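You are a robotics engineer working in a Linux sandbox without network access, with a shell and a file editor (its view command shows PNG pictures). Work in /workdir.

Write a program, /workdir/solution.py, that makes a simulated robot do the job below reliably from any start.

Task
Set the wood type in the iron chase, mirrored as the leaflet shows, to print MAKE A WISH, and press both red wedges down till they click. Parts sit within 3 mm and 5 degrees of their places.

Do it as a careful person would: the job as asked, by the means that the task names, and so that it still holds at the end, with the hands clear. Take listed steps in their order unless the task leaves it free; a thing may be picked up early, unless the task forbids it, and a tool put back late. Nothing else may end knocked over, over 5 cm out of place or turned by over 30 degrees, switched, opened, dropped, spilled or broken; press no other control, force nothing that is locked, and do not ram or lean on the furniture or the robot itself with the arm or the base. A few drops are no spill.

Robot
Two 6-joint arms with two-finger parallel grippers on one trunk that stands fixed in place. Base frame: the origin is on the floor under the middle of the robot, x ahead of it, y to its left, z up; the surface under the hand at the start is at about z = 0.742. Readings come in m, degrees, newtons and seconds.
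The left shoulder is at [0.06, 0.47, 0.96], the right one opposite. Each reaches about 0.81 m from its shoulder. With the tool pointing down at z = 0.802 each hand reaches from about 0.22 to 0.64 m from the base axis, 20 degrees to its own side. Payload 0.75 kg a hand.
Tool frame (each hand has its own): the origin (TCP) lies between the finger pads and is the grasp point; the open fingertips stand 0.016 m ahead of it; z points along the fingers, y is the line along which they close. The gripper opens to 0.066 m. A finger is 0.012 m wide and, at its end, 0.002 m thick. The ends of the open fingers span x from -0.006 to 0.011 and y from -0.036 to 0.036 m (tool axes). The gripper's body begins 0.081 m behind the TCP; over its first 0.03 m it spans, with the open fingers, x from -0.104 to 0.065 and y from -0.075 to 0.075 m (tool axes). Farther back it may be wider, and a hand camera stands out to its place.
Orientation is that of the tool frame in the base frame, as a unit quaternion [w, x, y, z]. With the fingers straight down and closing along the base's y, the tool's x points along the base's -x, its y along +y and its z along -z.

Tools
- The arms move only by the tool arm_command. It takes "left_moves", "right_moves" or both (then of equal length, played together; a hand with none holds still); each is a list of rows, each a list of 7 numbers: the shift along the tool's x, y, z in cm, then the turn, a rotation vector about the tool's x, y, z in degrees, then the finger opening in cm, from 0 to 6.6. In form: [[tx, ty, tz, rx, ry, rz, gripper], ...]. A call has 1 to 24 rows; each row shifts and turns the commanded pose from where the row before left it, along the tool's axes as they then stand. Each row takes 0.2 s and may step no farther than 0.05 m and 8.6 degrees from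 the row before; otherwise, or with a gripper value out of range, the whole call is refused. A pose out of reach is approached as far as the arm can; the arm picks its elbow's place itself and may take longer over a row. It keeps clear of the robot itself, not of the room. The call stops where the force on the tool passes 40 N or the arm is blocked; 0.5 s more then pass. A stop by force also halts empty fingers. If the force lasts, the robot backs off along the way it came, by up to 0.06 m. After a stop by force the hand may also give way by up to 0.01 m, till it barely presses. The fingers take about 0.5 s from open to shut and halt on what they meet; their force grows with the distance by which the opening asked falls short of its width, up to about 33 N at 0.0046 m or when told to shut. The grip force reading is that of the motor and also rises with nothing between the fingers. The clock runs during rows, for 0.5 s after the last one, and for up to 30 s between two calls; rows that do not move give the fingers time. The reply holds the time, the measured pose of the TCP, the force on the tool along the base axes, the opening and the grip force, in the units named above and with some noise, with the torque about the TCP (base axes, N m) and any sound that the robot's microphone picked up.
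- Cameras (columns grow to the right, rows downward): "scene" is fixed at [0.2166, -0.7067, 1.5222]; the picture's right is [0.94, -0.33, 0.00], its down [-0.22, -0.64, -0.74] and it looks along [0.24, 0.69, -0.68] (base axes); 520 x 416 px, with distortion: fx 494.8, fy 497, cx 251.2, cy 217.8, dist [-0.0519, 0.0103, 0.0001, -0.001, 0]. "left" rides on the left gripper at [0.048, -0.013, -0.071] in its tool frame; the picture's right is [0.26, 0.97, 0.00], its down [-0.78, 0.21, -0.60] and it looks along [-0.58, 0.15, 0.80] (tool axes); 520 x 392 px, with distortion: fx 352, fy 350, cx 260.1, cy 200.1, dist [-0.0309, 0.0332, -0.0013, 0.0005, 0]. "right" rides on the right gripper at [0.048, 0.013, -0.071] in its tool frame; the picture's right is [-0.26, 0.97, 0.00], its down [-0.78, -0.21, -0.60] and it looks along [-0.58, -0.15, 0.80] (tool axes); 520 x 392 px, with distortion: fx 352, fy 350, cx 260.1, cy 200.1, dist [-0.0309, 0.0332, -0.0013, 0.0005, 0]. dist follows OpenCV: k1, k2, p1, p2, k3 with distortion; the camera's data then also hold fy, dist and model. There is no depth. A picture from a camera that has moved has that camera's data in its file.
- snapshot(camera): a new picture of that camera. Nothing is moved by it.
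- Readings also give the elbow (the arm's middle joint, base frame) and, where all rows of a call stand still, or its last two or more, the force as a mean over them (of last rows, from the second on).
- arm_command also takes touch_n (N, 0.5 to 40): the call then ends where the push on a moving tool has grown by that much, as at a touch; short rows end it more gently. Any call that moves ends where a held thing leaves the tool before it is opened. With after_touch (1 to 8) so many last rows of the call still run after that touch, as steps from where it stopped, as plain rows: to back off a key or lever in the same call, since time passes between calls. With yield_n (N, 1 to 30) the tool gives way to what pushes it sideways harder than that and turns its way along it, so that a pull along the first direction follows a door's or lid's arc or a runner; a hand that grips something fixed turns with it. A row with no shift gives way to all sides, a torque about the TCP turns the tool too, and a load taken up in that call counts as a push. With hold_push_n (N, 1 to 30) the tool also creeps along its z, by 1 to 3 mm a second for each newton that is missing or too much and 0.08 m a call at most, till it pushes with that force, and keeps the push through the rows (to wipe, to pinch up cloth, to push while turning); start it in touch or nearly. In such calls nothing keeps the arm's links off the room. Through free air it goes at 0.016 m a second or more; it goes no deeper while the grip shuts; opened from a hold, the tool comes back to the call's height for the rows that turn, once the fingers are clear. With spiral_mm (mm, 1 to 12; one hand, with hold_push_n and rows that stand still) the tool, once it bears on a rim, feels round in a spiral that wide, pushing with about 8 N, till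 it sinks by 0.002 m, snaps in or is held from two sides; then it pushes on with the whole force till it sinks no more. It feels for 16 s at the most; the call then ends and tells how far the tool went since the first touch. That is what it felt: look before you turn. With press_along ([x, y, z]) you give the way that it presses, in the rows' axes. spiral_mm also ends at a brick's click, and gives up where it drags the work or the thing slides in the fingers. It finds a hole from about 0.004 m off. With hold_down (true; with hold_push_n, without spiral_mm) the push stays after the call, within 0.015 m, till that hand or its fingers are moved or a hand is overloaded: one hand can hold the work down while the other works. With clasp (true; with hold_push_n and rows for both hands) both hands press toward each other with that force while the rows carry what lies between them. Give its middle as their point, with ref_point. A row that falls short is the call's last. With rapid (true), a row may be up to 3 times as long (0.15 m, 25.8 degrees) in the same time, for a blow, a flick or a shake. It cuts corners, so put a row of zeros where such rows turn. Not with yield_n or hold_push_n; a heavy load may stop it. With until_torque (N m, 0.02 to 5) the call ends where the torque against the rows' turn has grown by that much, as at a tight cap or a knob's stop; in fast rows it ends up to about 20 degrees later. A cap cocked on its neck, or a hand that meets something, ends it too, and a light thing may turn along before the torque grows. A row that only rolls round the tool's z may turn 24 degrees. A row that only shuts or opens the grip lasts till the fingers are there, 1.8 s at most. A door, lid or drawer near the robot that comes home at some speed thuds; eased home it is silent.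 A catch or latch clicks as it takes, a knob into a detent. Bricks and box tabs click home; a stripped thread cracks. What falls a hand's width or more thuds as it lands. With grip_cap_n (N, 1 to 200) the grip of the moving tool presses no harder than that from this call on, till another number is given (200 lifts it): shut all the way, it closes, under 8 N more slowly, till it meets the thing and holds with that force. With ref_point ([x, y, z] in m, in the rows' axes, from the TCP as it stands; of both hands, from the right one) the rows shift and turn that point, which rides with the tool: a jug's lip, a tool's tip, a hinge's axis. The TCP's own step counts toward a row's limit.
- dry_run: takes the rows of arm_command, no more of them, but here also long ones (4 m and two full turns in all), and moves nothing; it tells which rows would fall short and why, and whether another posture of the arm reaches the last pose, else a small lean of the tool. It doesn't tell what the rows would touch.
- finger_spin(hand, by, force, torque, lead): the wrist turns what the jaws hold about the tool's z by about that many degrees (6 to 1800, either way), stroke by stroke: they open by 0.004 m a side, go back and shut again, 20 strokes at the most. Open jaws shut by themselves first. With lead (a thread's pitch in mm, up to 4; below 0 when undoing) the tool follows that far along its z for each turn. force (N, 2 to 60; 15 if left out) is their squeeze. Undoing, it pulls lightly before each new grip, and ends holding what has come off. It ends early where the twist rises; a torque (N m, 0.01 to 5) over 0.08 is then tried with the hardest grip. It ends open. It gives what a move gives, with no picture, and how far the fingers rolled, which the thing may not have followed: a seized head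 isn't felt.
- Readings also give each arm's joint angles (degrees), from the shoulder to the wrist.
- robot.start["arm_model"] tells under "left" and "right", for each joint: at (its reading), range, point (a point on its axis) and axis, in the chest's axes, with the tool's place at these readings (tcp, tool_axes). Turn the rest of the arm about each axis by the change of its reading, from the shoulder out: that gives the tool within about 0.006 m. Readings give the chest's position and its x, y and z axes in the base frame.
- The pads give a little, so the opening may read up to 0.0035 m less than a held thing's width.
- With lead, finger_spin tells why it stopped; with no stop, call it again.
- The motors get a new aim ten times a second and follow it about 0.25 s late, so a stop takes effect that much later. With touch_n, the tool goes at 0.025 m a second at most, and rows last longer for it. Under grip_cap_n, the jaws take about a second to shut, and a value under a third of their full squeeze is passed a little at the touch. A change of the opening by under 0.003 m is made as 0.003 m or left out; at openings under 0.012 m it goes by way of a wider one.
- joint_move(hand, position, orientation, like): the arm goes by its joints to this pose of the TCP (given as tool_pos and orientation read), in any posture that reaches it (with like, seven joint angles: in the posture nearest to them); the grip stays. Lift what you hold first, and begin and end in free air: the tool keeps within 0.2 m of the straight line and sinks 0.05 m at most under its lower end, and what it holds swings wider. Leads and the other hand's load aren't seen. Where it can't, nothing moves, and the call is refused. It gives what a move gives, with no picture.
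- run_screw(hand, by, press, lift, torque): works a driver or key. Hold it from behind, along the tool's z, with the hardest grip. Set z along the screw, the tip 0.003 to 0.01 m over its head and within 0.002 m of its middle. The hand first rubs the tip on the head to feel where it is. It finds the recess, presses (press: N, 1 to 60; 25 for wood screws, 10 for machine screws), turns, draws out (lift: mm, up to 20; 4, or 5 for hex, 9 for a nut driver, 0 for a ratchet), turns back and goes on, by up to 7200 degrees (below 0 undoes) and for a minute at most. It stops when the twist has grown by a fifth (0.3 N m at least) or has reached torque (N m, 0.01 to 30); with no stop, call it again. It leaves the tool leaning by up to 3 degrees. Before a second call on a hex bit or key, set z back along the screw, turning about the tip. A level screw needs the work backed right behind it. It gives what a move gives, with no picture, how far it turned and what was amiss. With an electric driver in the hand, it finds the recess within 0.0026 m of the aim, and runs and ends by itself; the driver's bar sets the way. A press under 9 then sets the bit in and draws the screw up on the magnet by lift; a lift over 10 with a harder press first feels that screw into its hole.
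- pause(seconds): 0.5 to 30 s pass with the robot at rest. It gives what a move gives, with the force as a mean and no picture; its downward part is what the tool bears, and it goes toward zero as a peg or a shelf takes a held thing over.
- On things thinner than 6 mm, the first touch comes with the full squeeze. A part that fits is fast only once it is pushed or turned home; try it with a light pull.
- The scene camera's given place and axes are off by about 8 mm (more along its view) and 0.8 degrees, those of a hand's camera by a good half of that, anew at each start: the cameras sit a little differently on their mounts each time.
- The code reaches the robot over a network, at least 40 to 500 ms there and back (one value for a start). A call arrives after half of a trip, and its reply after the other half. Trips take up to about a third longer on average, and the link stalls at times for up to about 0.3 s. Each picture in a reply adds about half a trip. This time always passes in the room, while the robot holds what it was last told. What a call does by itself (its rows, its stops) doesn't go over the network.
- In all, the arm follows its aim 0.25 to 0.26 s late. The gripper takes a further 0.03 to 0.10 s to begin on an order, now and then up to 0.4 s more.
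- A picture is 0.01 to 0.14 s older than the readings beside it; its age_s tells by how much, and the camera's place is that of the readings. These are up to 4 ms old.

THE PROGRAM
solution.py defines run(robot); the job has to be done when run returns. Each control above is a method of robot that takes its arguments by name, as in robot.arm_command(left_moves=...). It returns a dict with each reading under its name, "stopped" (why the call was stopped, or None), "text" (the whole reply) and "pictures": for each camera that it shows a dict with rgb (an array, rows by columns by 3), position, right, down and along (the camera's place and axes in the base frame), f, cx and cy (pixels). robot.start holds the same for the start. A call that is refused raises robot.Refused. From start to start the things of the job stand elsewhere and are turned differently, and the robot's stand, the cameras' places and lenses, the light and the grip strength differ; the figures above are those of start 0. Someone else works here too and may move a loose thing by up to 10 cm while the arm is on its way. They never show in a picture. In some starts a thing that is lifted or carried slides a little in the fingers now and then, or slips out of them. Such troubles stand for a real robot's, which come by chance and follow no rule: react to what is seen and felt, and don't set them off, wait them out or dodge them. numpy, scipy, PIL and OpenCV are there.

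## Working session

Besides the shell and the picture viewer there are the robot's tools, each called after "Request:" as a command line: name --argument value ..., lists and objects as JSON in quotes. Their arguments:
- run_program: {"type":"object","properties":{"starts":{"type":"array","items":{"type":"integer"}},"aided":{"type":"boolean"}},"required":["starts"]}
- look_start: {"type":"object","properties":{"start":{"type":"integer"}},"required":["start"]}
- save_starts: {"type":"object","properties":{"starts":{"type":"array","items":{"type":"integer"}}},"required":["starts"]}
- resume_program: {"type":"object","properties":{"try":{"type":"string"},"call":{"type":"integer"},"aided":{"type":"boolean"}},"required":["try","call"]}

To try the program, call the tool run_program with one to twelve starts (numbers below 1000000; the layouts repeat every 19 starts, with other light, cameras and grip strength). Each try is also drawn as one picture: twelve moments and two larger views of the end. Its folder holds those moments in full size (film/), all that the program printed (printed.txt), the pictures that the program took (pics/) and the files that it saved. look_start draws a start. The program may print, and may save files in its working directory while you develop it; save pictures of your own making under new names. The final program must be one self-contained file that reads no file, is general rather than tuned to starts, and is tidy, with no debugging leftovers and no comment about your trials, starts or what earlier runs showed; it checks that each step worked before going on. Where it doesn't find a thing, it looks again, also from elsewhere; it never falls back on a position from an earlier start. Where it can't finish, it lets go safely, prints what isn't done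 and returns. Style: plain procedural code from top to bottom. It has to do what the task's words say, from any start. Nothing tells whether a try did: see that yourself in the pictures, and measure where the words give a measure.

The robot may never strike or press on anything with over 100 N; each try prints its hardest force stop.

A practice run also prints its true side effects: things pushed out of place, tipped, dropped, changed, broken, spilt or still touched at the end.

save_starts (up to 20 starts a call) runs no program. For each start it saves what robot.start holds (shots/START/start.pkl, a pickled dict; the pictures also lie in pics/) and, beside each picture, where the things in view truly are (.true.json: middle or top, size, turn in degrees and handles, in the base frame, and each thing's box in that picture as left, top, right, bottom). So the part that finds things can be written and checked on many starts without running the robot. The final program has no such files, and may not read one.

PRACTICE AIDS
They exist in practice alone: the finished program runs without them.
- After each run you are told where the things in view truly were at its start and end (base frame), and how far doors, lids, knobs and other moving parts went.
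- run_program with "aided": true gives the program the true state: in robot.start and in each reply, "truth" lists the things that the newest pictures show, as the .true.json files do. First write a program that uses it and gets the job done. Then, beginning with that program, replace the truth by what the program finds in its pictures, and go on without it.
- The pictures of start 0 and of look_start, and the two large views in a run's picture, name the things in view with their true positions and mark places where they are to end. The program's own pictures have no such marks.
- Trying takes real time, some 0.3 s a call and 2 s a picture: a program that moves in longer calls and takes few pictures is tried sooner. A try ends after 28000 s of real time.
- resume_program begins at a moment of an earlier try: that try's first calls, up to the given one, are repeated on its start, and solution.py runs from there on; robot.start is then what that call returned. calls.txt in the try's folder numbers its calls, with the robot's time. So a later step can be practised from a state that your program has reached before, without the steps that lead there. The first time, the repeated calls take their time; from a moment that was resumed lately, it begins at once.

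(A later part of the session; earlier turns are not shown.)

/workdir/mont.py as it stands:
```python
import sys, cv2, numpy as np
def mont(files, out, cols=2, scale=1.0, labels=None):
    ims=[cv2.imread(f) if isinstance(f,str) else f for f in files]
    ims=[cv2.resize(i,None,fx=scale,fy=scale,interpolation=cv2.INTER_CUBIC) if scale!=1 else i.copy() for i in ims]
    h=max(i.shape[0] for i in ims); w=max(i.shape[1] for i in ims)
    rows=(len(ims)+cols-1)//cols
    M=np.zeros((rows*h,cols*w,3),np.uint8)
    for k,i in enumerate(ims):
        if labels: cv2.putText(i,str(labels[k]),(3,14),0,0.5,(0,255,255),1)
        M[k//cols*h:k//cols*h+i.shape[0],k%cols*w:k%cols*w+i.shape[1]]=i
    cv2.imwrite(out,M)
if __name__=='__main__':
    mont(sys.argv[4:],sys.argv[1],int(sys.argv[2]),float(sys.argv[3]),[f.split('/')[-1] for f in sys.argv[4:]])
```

View /workdir/v/a.png

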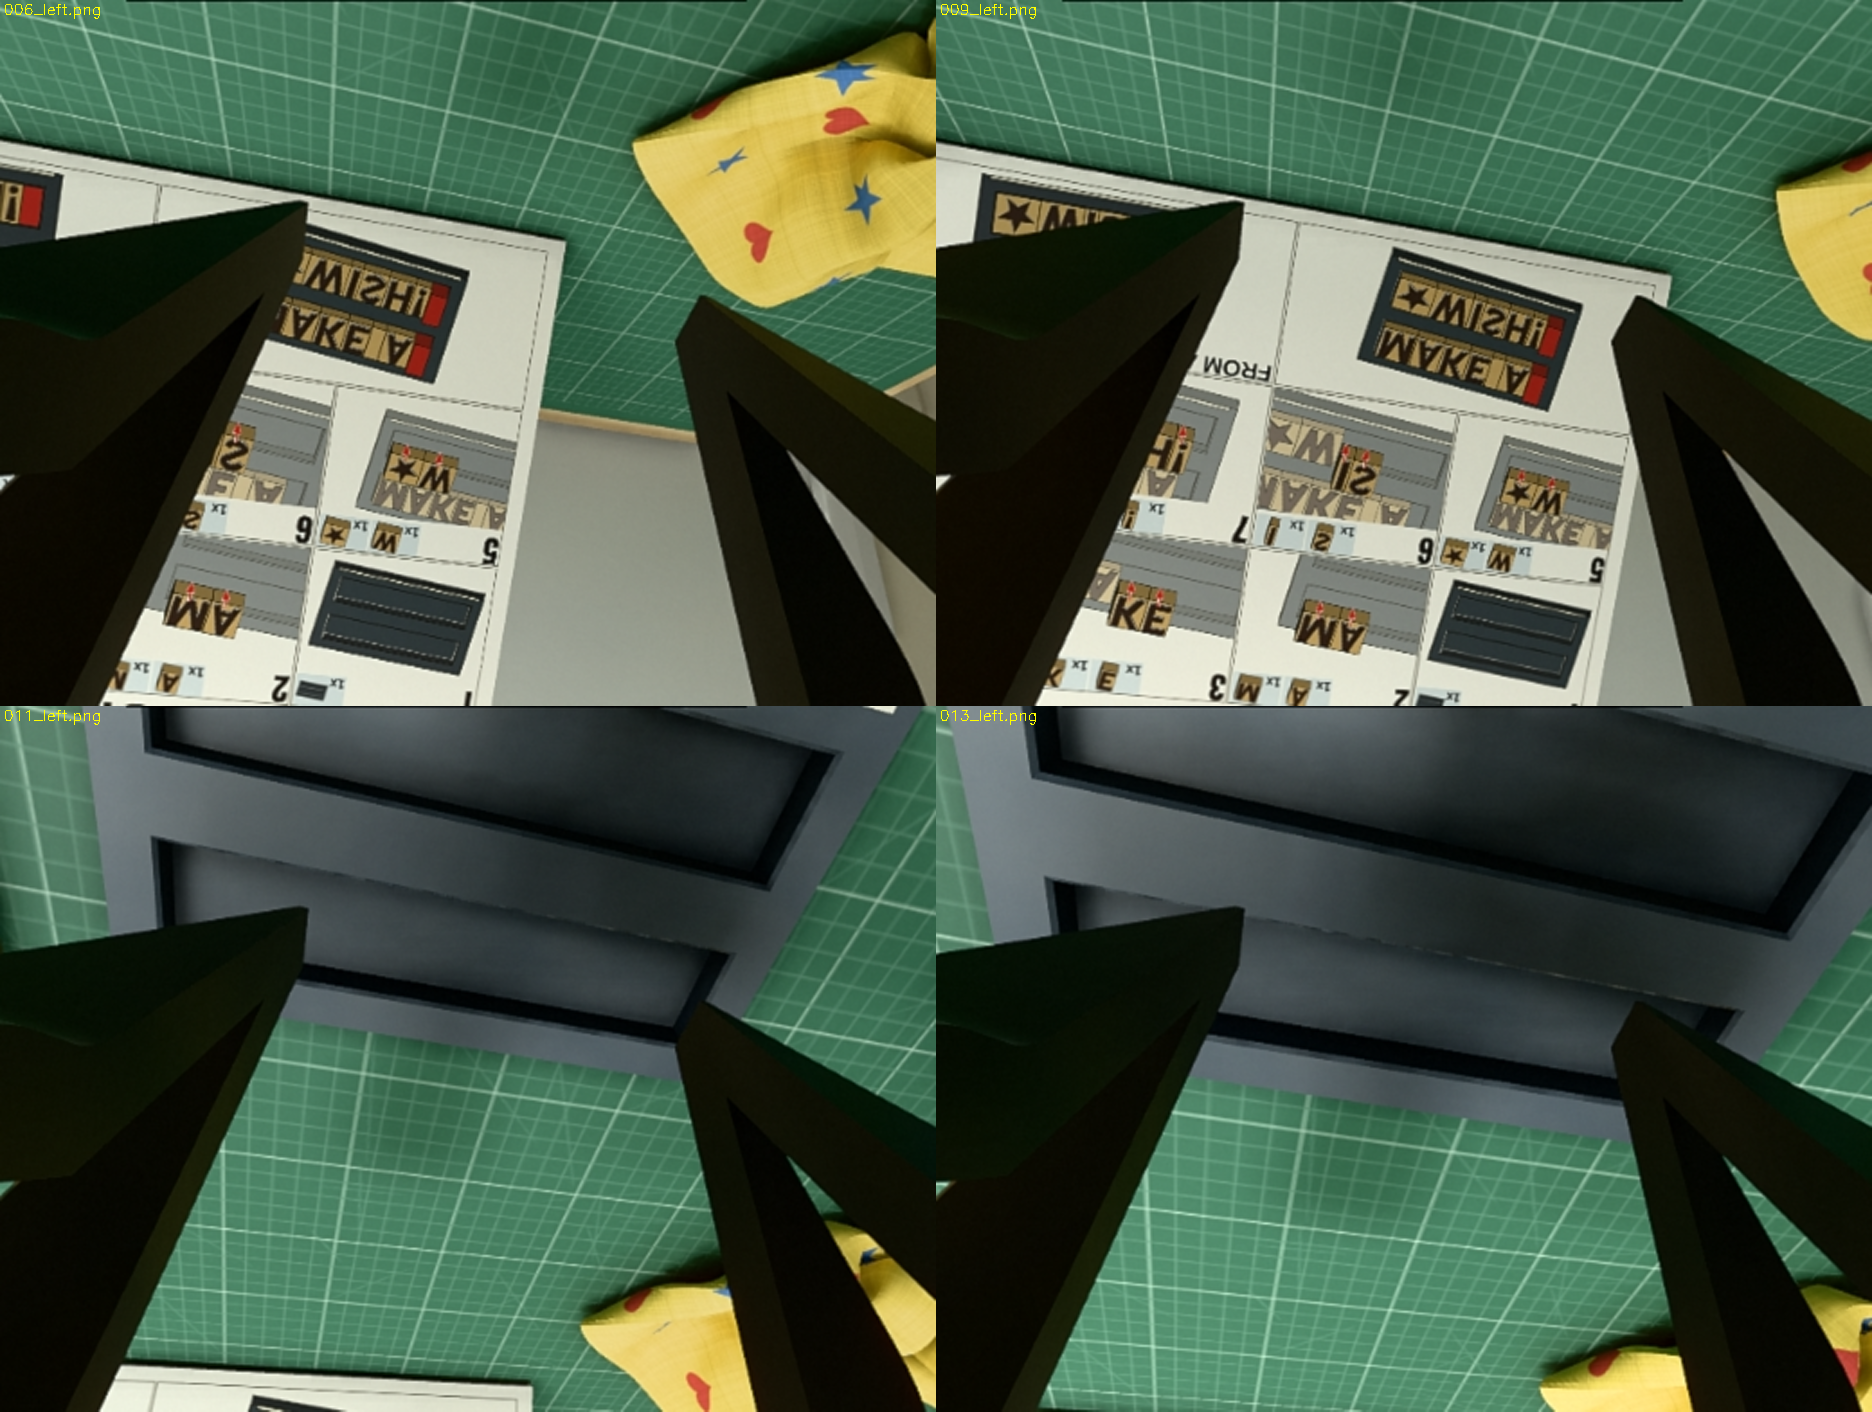

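View /workdir/v/b.png

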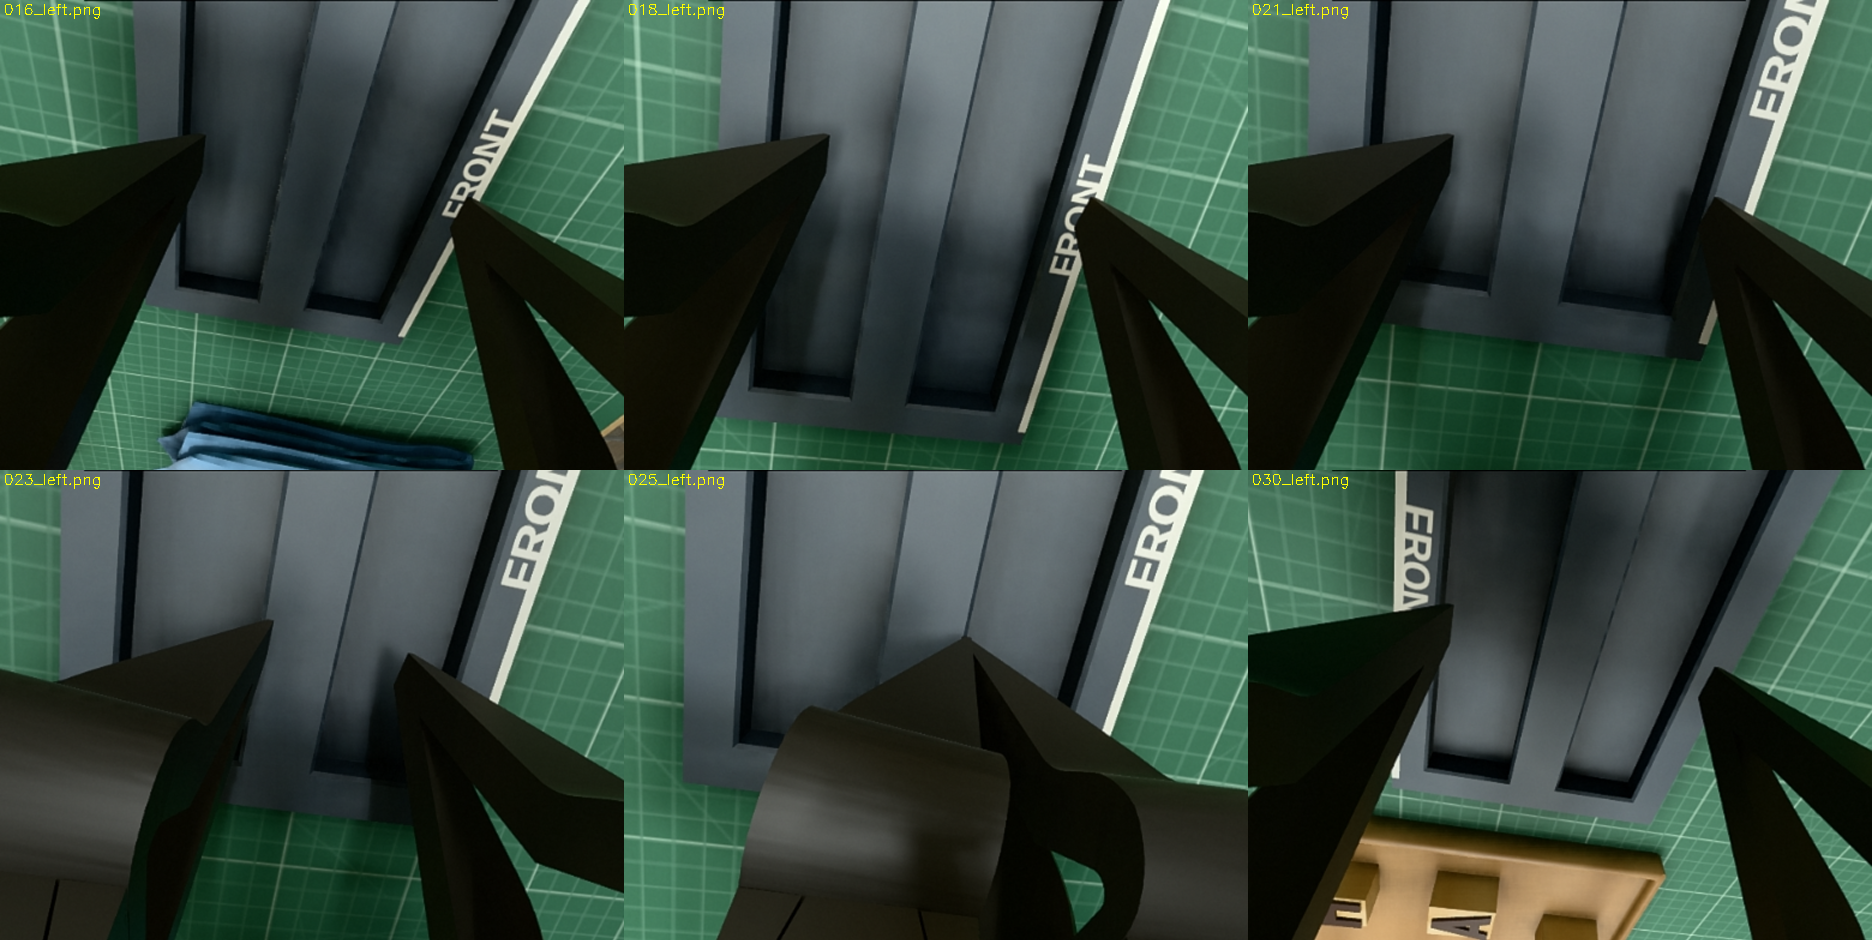

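View /workdir/v/c.png

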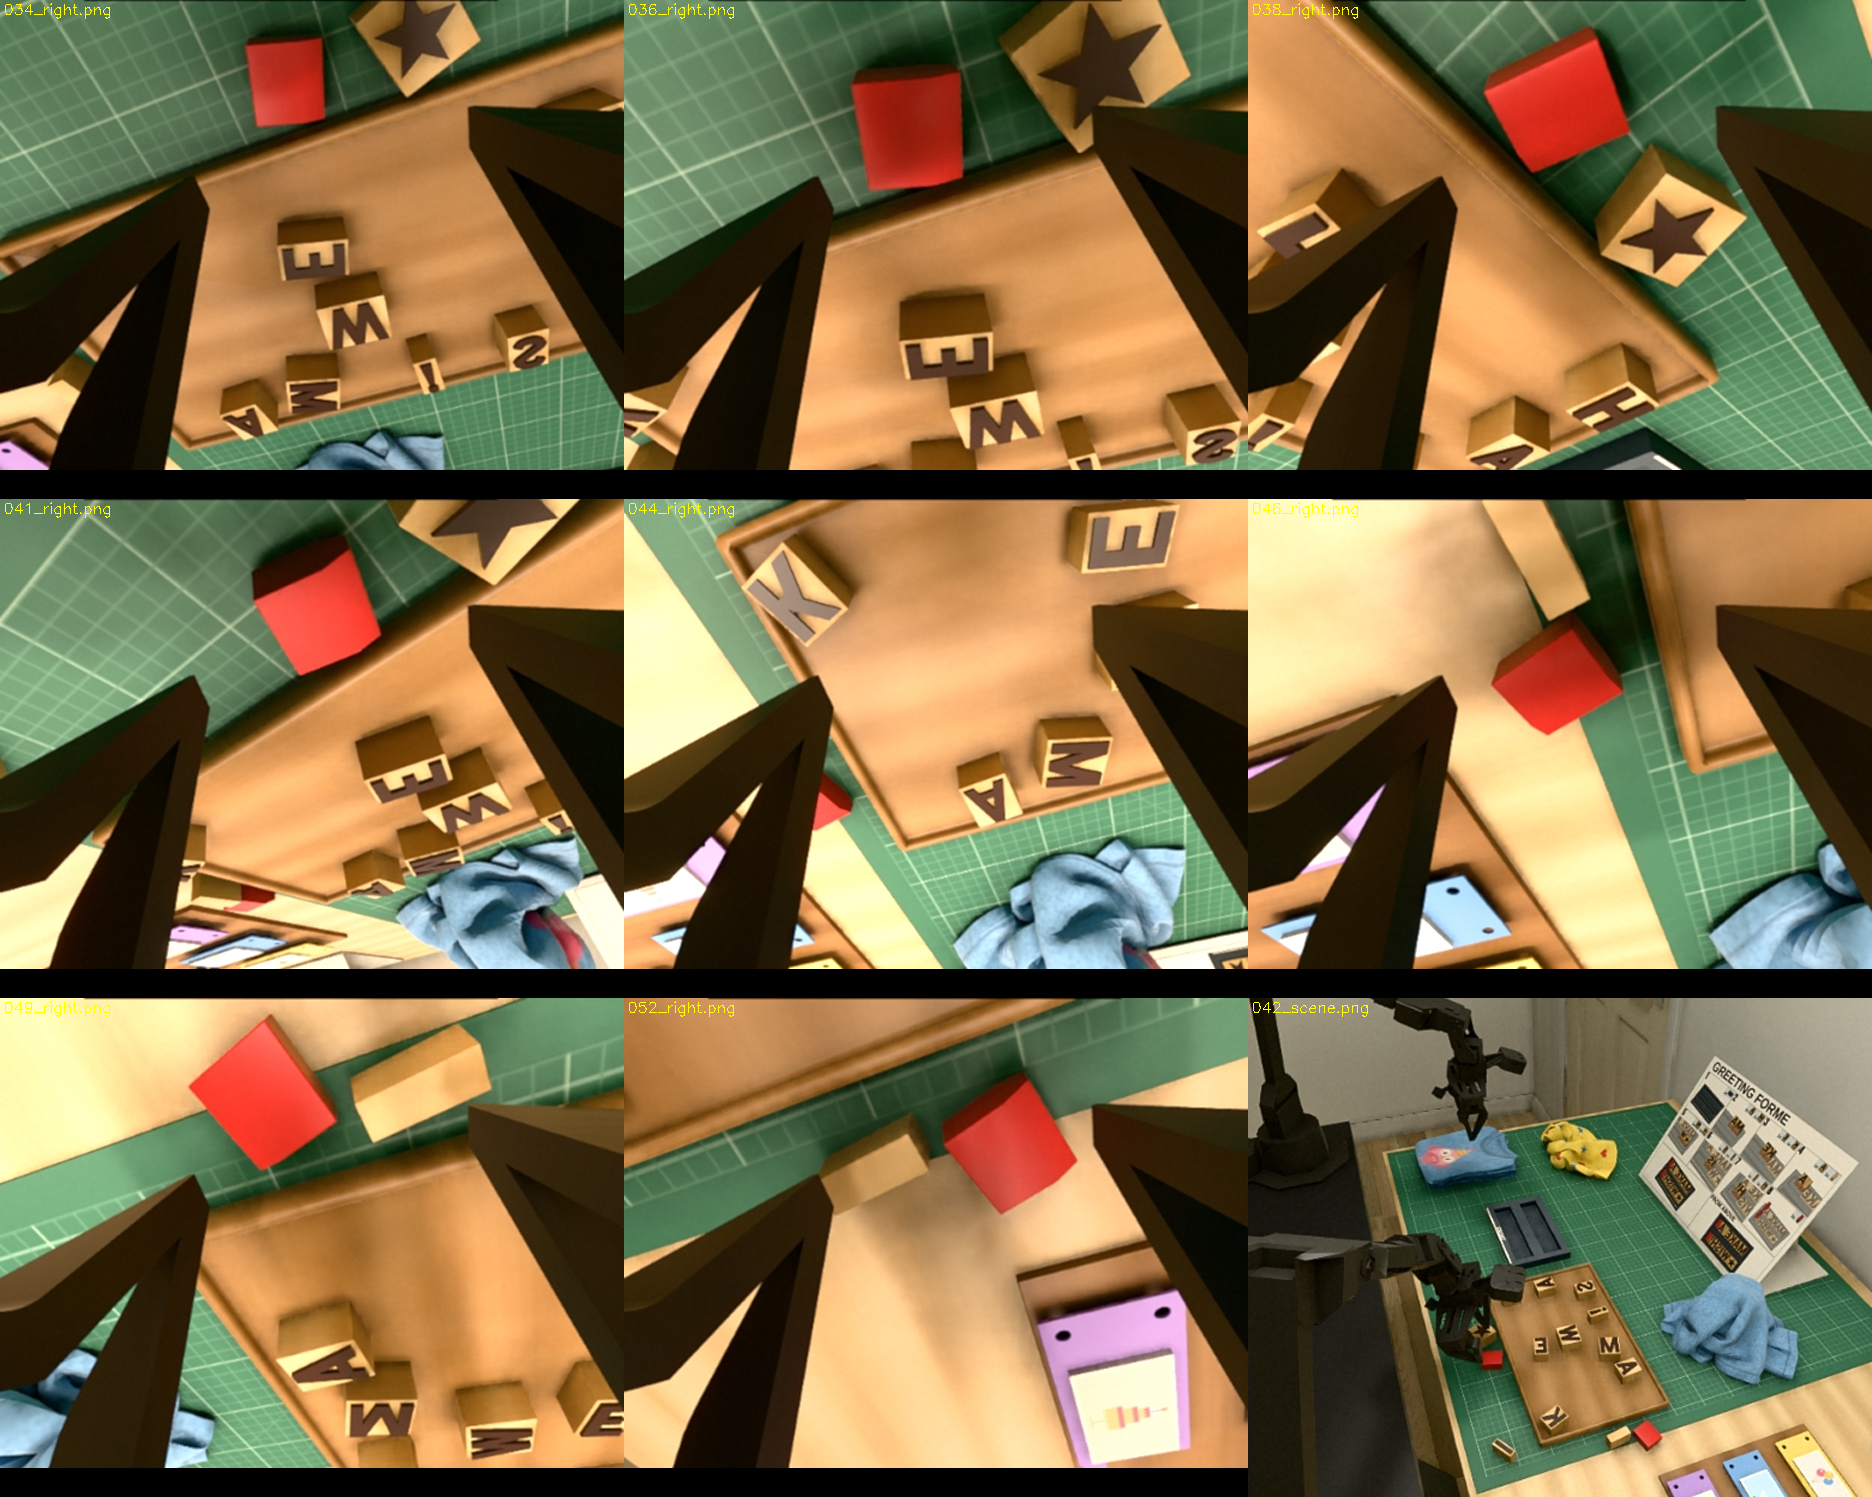

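```bash
cd /workdir; cat > lib.py <<'E'
import numpy as np, cv2, pickle, json
from scipy.spatial.transform import Rotation as Rot
from mont import mont
def qR(q): return Rot.from_quat([q[1],q[2],q[3],q[0]]).as_matrix()
def T_(R,p):
    T=np.eye(4);T[:3,:3]=R;T[:3,3]=p;return T
def camT(p):
    R=np.array([p['right'],p['down'],p['along']]).T
    u,_,v=np.linalg.svd(R); return T_(u@v,p['position'])
def Kd(p): return np.array([[p['f'],0,p['cx']],[0,p['fy'],p['cy']],[0,0,1.]]),np.array(p['dist'],float)
def proj(p,T,X):
    Y=(np.asarray(X)-T[:3,3])@T[:3,:3]
    z=np.maximum(Y[...,2],1e-3);x=Y[...,0]/z;y=Y[...,1]/z
    k1,k2,p1,p2,k3=p['dist'];r=np.minimum(x*x+y*y,2);d=1+r*(k1+r*(k2+r*k3))
    return np.stack([p['f']*(x*d+2*p1*x*y+p2*(r+2*x*x))+p['cx'],p['fy']*(y*d+p1*(r+2*y*y)+2*p2*x*y)+p['cy']],-1)
def rays(p,uv):
    K,d=Kd(p);n=cv2.undistortPoints(np.asarray(uv,float).reshape(-1,1,2),K,d).reshape(-1,2)
    return np.c_[n,np.ones(len(n))]
def back(p,T,uv,z):
    d=rays(p,uv)@T[:3,:3].T
    return T[:3,3]+d*((z-T[2,3])/d[:,2])[:,None]
def rect(p,T,c,half,z,res):
    # top view: up = +x, right = -y
    n=int(2*half[0]/res);m=int(2*half[1]/res)
    i,j=np.mgrid[:n,:m]
    X=np.stack([c[0]+half[0]-(i+.5)*res,c[1]+half[1]-(j+.5)*res,np.full(i.shape,z)],-1)
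    uv=proj(p,T,X).astype(np.float32)
    return cv2.remap(p['rgb'],uv[...,0],uv[...,1],cv2.INTER_CUBIC)
def pert(T,v):
    return T_(Rot.from_rotvec(v[3:]).as_matrix()@T[:3,:3],T[:3,3]+v[:3])
def bgr(a): return np.ascontiguousarray(a[...,::-1])
E
python3 -c "
from lib import *
L=pickle.load(open('runs/003_start0/log.pkl','rb'))
P=[(c,r['pictures'][c]) for r in L for c in r['pictures']]
s=pickle.load(open('shots/0/start.pkl','rb'))
ims=[bgr(rect(p,camT(p),(0.5,0.1),(0.25,0.3),0.742,0.0007)) for p in [s['pictures']['left'],s['pictures']['scene'],P[0][1],P[4][1]]]
mont(ims,'v/a.png',2)
print(L[1]['truth'][:2] if isinstance(L[1]['truth'],list) else L[1]['truth'])
"
```

```text
[{'name': 'letter m block', 'centre': [0.508, -0.158, 0.764], 'size': [0.033, 0.034, 0.023], 'yaw': -17.0, 'tilt': 0, 'foot_top_z': [0.752, 0.775]}, {'name': 'letter a block', 'centre': [0.454, 0.009, 0.764], 'size': [0.027, 0.034, 0.023], 'yaw': 91.0, 'tilt': 0, 'foot_top_z': [0.752, 0.775]}]
```

View /workdir/v/a.png

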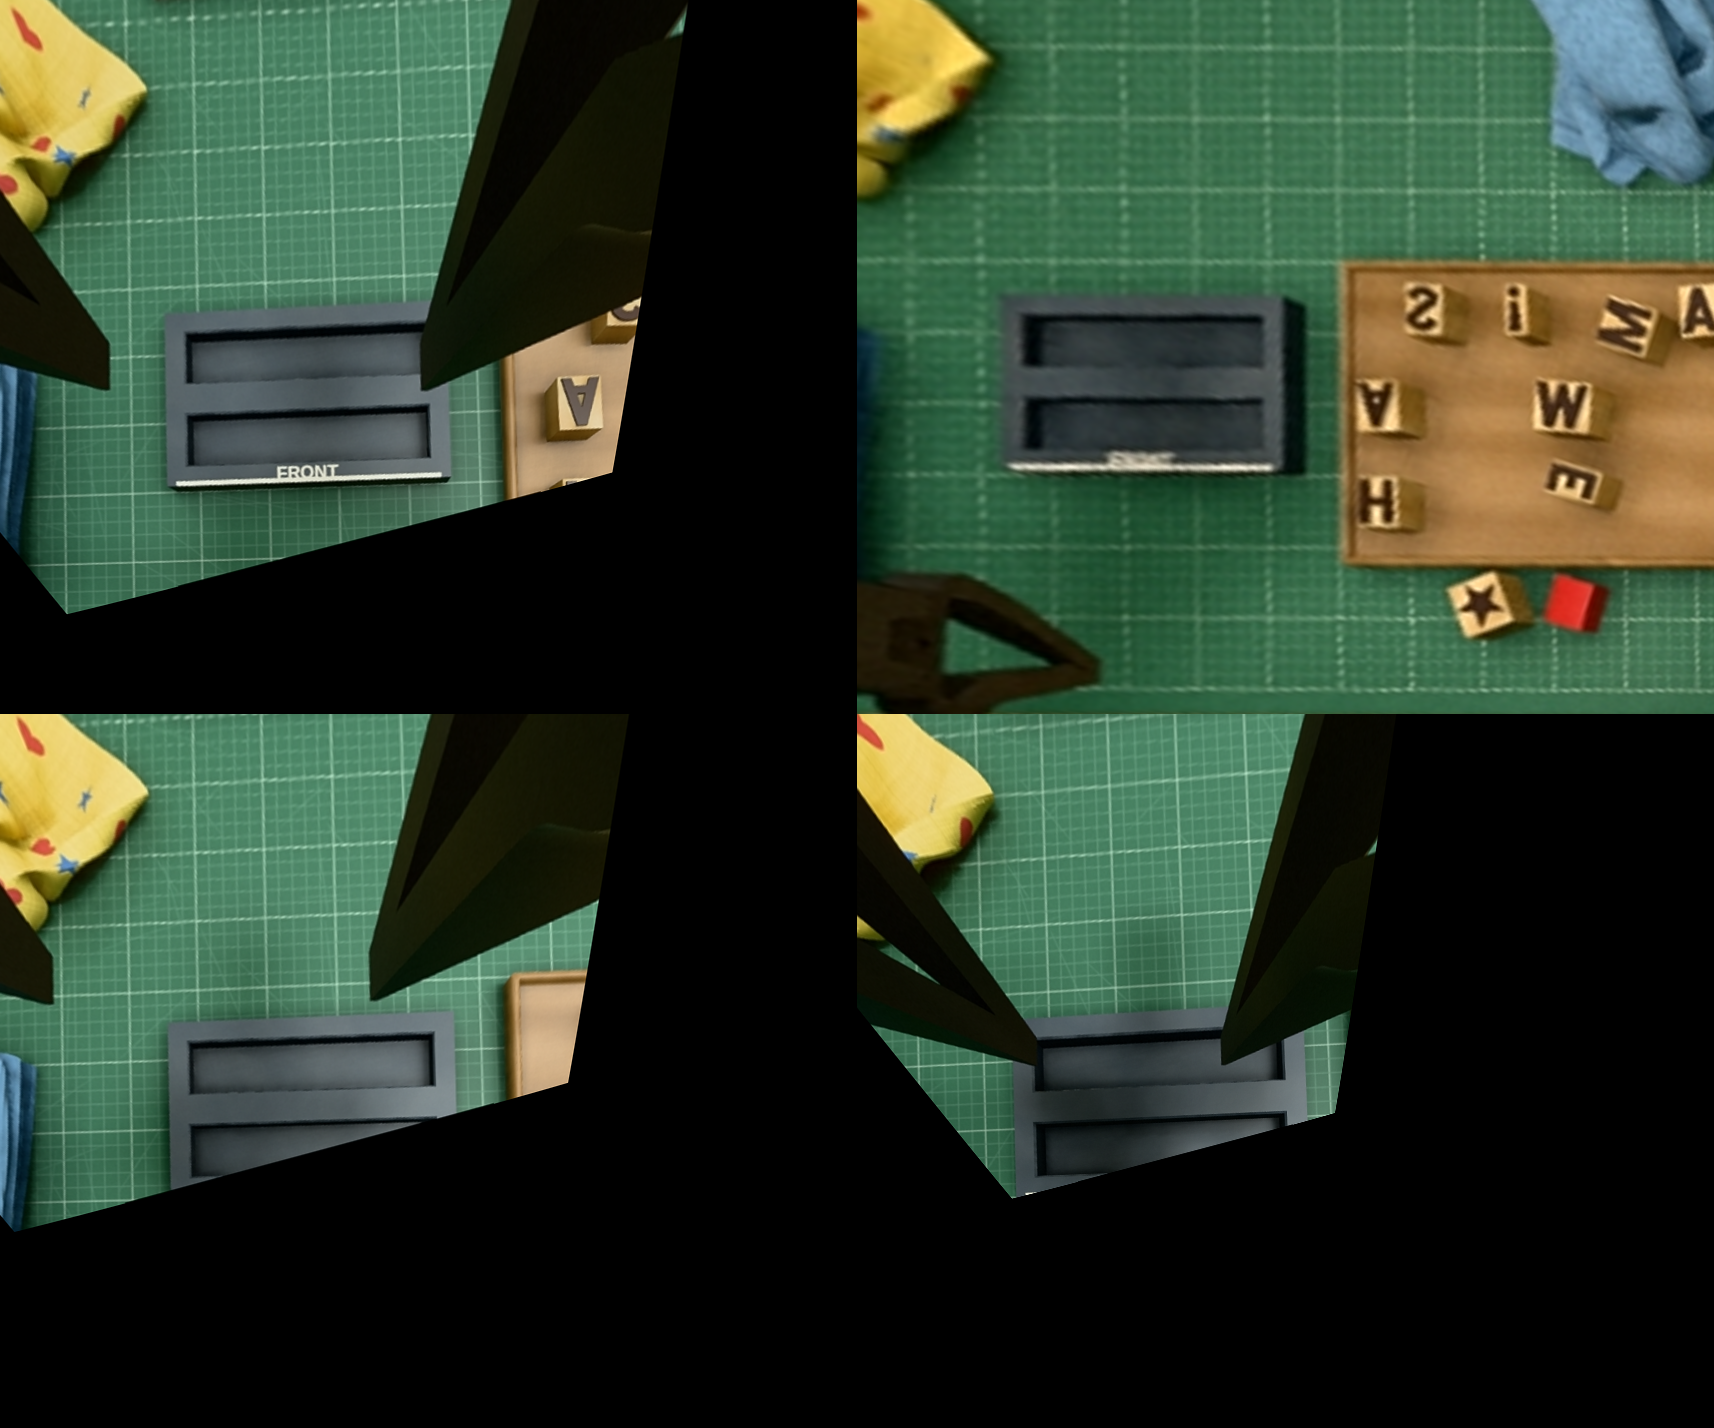

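```bash
cd /workdir; cat > grid.py <<'E'
from lib import *
from scipy.optimize import least_squares
def ridge_pts(p):
    im=p['rgb'].astype(np.float32)
    sm=cv2.medianBlur(p['rgb'],9).astype(np.float32)
    green=(sm[...,1]>sm[...,0]*1.2)&(sm[...,1]>sm[...,2]*1.0)&(sm[...,1]>50)
    green=cv2.erode(green.astype(np.uint8),np.ones((9,9)))>0
    g=np.log(im[...,0]+im[...,1]+im[...,2]+20)
    out=[]
    s=1.3
    b=cv2.GaussianBlur(g,(0,0),s)
    gy,gx=np.gradient(b);gxy,gxx=np.gradient(gx);gyy,_=np.gradient(gy)
    tr=(gxx+gyy)/2;df=np.sqrt(((gxx-gyy)/2)**2+gxy**2);l=tr-df
    ang=0.5*np.arctan2(2*gxy,gxx-gyy)+np.pi/2
    nx,ny=np.cos(ang),np.sin(ang)
    t=-(gx*nx+gy*ny)/np.minimum(l,-1e-9)
    ok=green&(l<-0.004)&(np.abs(t*nx)<=.55)&(np.abs(t*ny)<=.55)&(tr+df>0.3*l)
    ok[:4]=0;ok[-4:]=0;ok[:,:4]=0;ok[:,-4:]=0
    v,u=np.nonzero(ok)
    return np.c_[u+(t*nx)[ok],v+(t*ny)[ok]],np.c_[nx[ok],ny[ok]],-l[ok]
def gridfit(p,T0,org,z=0.742,verbose=False):
    uv,n,w=ridge_pts(p)
    if len(uv)<300: return None,0
    r0=rays(p,uv);r1=rays(p,uv+np.c_[-n[:,1],n[:,0]]);r2=rays(p,uv+n)
    def bp(T,r):
        d=r@T[:3,:3].T;return (T[:3,3]+d*((z-T[2,3])/d[:,2])[:,None])[:,:2]
    X=bp(T0,r0);d=bp(T0,r1)-X;d/=np.linalg.norm(d,axis=1)[:,None]
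    ax=np.argmin(np.abs(d),1);ok=(np.abs(d).min(1)<0.25)&(np.linalg.norm(X-T0[:2,3],axis=1)<0.45)
    r0,r1,r2,ax,w,uv=[a[ok] for a in(r0,r1,r2,ax,w,uv)];ii=np.arange(len(ax))
    pl=np.cross(r0,r1);pl/=np.linalg.norm(pl,axis=1)[:,None]
    # rotation from line directions
    def fr(v):
        R=Rot.from_rotvec(v).as_matrix()@T0[:3,:3]
        return (pl@R.T)[ii,1-ax]*np.sqrt(w/w.mean())
    v=least_squares(fr,np.zeros(3),loss='cauchy',f_scale=0.03).x
    T=pert(T0,np.r_[0,0,0,v])
    best=None
    W=w**2
    for dz in np.arange(-0.024,0.0241,0.001):
        Tz=pert(T,np.r_[0,0,dz,0,0,0]);c=bp(Tz,r0)[ii,ax]-np.array(org)[ax]
        ph=[(W*np.exp(2j*np.pi*c/0.05))[ax==a].sum() for a in(0,1)]
        s=abs(ph[0])+abs(ph[1])
        if best is None or s>best[0]: best=(s,dz,[-np.angle(a)*0.05/2/np.pi for a in ph])
    T=pert(T,np.r_[best[2],best[1],0,0,0])
    for per,fs,ww in[(0.05,6,W),(0.05,3,W),(0.05,1.5,W),(0.01,1.0,w),(0.01,0.5,w)]:
        X=bp(T,r0);c=X[ii,ax]-np.array(org)[ax];k=np.round(c/per)*per
        sc=np.abs((bp(T,r2)-X)[ii,ax])
        def f(v): return (bp(pert(T,v),r0)[ii,ax]-np.array(org)[ax]-k)/sc
        v=np.zeros(6)
        for it in range(12):
            r=f(v);J=np.stack([(f(v+1e-6*e)-r)/1e-6 for e in np.eye(6)],1)
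            wt=ww/(1+(r/fs)**2)**2
            v-=np.linalg.solve(J.T@(J*wt[:,None]),J.T@(wt*r))
        r=f(v);T=pert(T,v)
    return T,(np.abs(r)<0.6).mean(),len(r)
def diff(T,T0): return np.r_[(T[:3,3]-T0[:3,3])*1000,np.degrees(Rot.from_matrix(T[:3,:3]@T0[:3,:3].T).as_rotvec())]
if __name__=='__main__':
    np.set_printoptions(precision=2,suppress=True,linewidth=150)
    L=pickle.load(open('runs/003_start0/log.pkl','rb'))
    P=[(c,r['pictures'][c]) for r in L for c in r['pictures']]
    for c,p in P:
        o=gridfit(p,camT(p),(0.018,0.0125))
        if o[0] is not None: print(c,p['position'],diff(o[0],camT(p)),o[1:])
E
python3 grid.py
cat > base.py <<'E'
import numpy as np, pickle, time
from scipy.spatial.transform import Rotation as Rot
LOG=[]
np.set_printoptions(precision=2,suppress=True,linewidth=170)
def qR(q): return Rot.from_quat([q[1],q[2],q[3],q[0]]).as_matrix()
DOWN=np.diag([-1.,1,-1])
def ori(yaw,pitch=0,roll=0):
    return Rot.from_euler('z',yaw,degrees=True).as_matrix()@DOWN@Rot.from_euler('yx',[pitch,roll],degrees=True).as_matrix()
cmd={}
def init(rb):
    global robot
    robot=rb;s=rb.start
    for h in('left','right'): cmd[h]=[np.array(s[h+'_tool_pos']),qR(s[h+'_orientation']),6.6]
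    LOG.append(dict(s))
def go(h,p,R=None,g=None,step=0.03,still=0,quiet=False,**kw):
    p0,R0,g0=cmd[h]; p=np.array(p,float); g=g0 if g is None else g; R=R0 if R is None else R
    rv=Rot.from_matrix(R0.T@R).as_rotvec()
    n=max(1,int(np.ceil(np.linalg.norm(p-p0)/step)),int(np.ceil(np.degrees(np.linalg.norm(rv))/8)))
    rows=[];Rc=R0
    for i in range(n):
        rows.append([*(Rc.T@(p-p0)/n*100),*np.degrees(rv/n),g]); Rc=Rc@Rot.from_rotvec(rv/n).as_matrix()
    rows+=[[0]*6+[g]]*still
    for i in range(0,len(rows),24):
        r=robot.arm_command(**{h+'_moves':[[float(x) for x in w] for w in rows[i:i+24]]},**kw)
    cmd[h]=[p,R,g]
    e=np.array(r[h+'_tool_pos'])-p
    if not quiet: print(h,'cmd',p*1000,'err',(e*1000).round(1),np.degrees(Rot.from_matrix(qR(r[h+'_orientation'])@R.T).as_rotvec()).round(2),r['stopped'],r[h+'_joint angles'],r[h+'_force'],r[h+'_gripper_width'],r['t'])
    r=dict(r);r['cmd']=(h,p,R,g);LOG.append(r)
    return r
def snap(c):
    r=robot.snapshot(camera=c); LOG.append(r); return r
def save(): pickle.dump(LOG,open('log.pkl','wb'))
E
cat base.py > solution.py; cat >> solution.py <<'E'
def run(robot):
    init(robot)
    ch=[t for t in robot.start['truth'] if 'chase' in t['name']][0]['centre']
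    rng=np.random.default_rng(1)
    yaws=np.r_[np.linspace(0,100,8),np.linspace(100,-120,16),np.linspace(-120,0,8)]
    for y in yaws:
        p=[rng.uniform(0.33,0.52),ch[1]+rng.uniform(-0.06,0.12),rng.uniform(0.84,0.93)]
        go('left',p,ori(y,rng.uniform(-15,35),rng.uniform(-12,12)),quiet=True); snap('left')
    p=np.array([0.42,ch[1],0.85])
    go('left',p,ori(0,0)); snap('left')
    for ax in range(3):
        for d in [2]*6+[-2]*12+[2]*6:
            p=p+np.eye(3)[ax]*d/1000
            go('left',p)
    r=robot.pause(seconds=3); print(r['text'])
    save()
E
```

```text
left [0.4  0.19 1.05] [ 0.47 -9.73  3.23  2.21 -0.85 -1.3 ] (np.float64(0.9437346754419925), 7749)
left [0.45 0.19 0.99] [ -1.73 -10.27   2.21   2.23  -0.87  -1.57] (np.float64(0.9543731573775095), 7123)
left [0.53 0.21 0.97] [ -1.83 -11.41   2.17   2.45  -0.62  -1.47] (np.float64(0.9391534391534392), 5670)
left [0.53 0.11 0.97] [ -2.07 -11.51   2.39   2.24  -1.    -0.85] (np.float64(0.9490372086289272), 6907)
left [0.42 0.17 0.92] [ -0.08 -10.16   3.52   2.07  -0.73  -2.  ] (np.float64(0.9610016420361248), 7308)
left [0.42 0.17 0.89] [ -0.67 -10.09   3.62   2.    -0.74  -2.21] (np.float64(0.9623860811930406), 6035)
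left [0.48 0.14 0.88] [ 7.9  -9.96  3.41  1.86 -0.71 -2.24] (np.float64(0.9311085089773614), 5124)
left [0.48 0.16 0.89] [ 6.1  -8.6   2.63  1.72 -0.5  -2.67] (np.float64(0.9468154957321077), 3046)
scene [ 0.22 -0.71  1.52] [-18.86 -22.39  18.84  57.     1.53   2.86] (np.float64(1.0), 93)
left [0.48 0.22 0.87] [ 5.83 -8.81  2.78  1.62 -0.2  -2.87] (np.float64(0.9075538587401145), 3667)
left [0.48 0.22 0.87] [ 5.74 -8.81  2.85  1.62 -0.2  -2.86] (np.float64(0.937779433681073), 2684)
left [0.48 0.22 0.87] [ 7.23 -0.79 11.9  -2.47 -1.52 -3.74] (np.float64(0.12779552715654952), 2817)
scene [ 0.22 -0.71  1.52] [ -8.81 -69.99   7.71  53.09   2.26   2.35] (np.float64(1.0), 109)
left [0.46 0.23 0.88] [-0.69 -1.44  6.37  2.   -0.78 -2.29] (np.float64(0.9436021831412977), 3298)
right [ 0.28 -0.09  0.93] [ 1.26 -0.88 10.36  3.21  0.82 -4.17] (np.float64(0.938716950194712), 4879)
right [ 0.28 -0.09  0.87] [ 1.15 -0.17 10.53  3.08  0.66 -4.42] (np.float64(0.9159730479587792), 2523)
right [ 0.3  -0.15  0.87] [ 1.73  1.37  7.5   2.83  0.35 -4.42] (np.float64(0.9367429340511441), 3715)
right [ 0.26 -0.07  0.85] [-4.42  0.32 10.4   4.04  1.31 -3.65] (np.float64(0.9410205434062293), 3018)
scene [ 0.22 -0.71  1.52] [ 23.02 134.72 279.72  34.22   1.5    2.08] (np.float64(0.8541666666666666), 96)
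right [ 0.35 -0.19  0.94] [ 2.04 -1.69  9.    3.01 -0.06 -4.23] (np.float64(0.9371362048894063), 1718)
right [ 0.44 -0.3   0.87] [ 2.   -3.42  6.77  2.45 -1.15 -4.47] (np.float64(0.9612983770287141), 1602)
right [ 0.48 -0.36  0.87] [ 2.28 -0.98  5.34  2.15 -1.38 -4.44] (np.float64(0.9341825902335457), 1413)
right [ 0.5  -0.26  0.87] [ 0.36  6.07  7.81 -1.14 -1.39 -4.38] (np.float64(0.8660159716060337), 1127)
```

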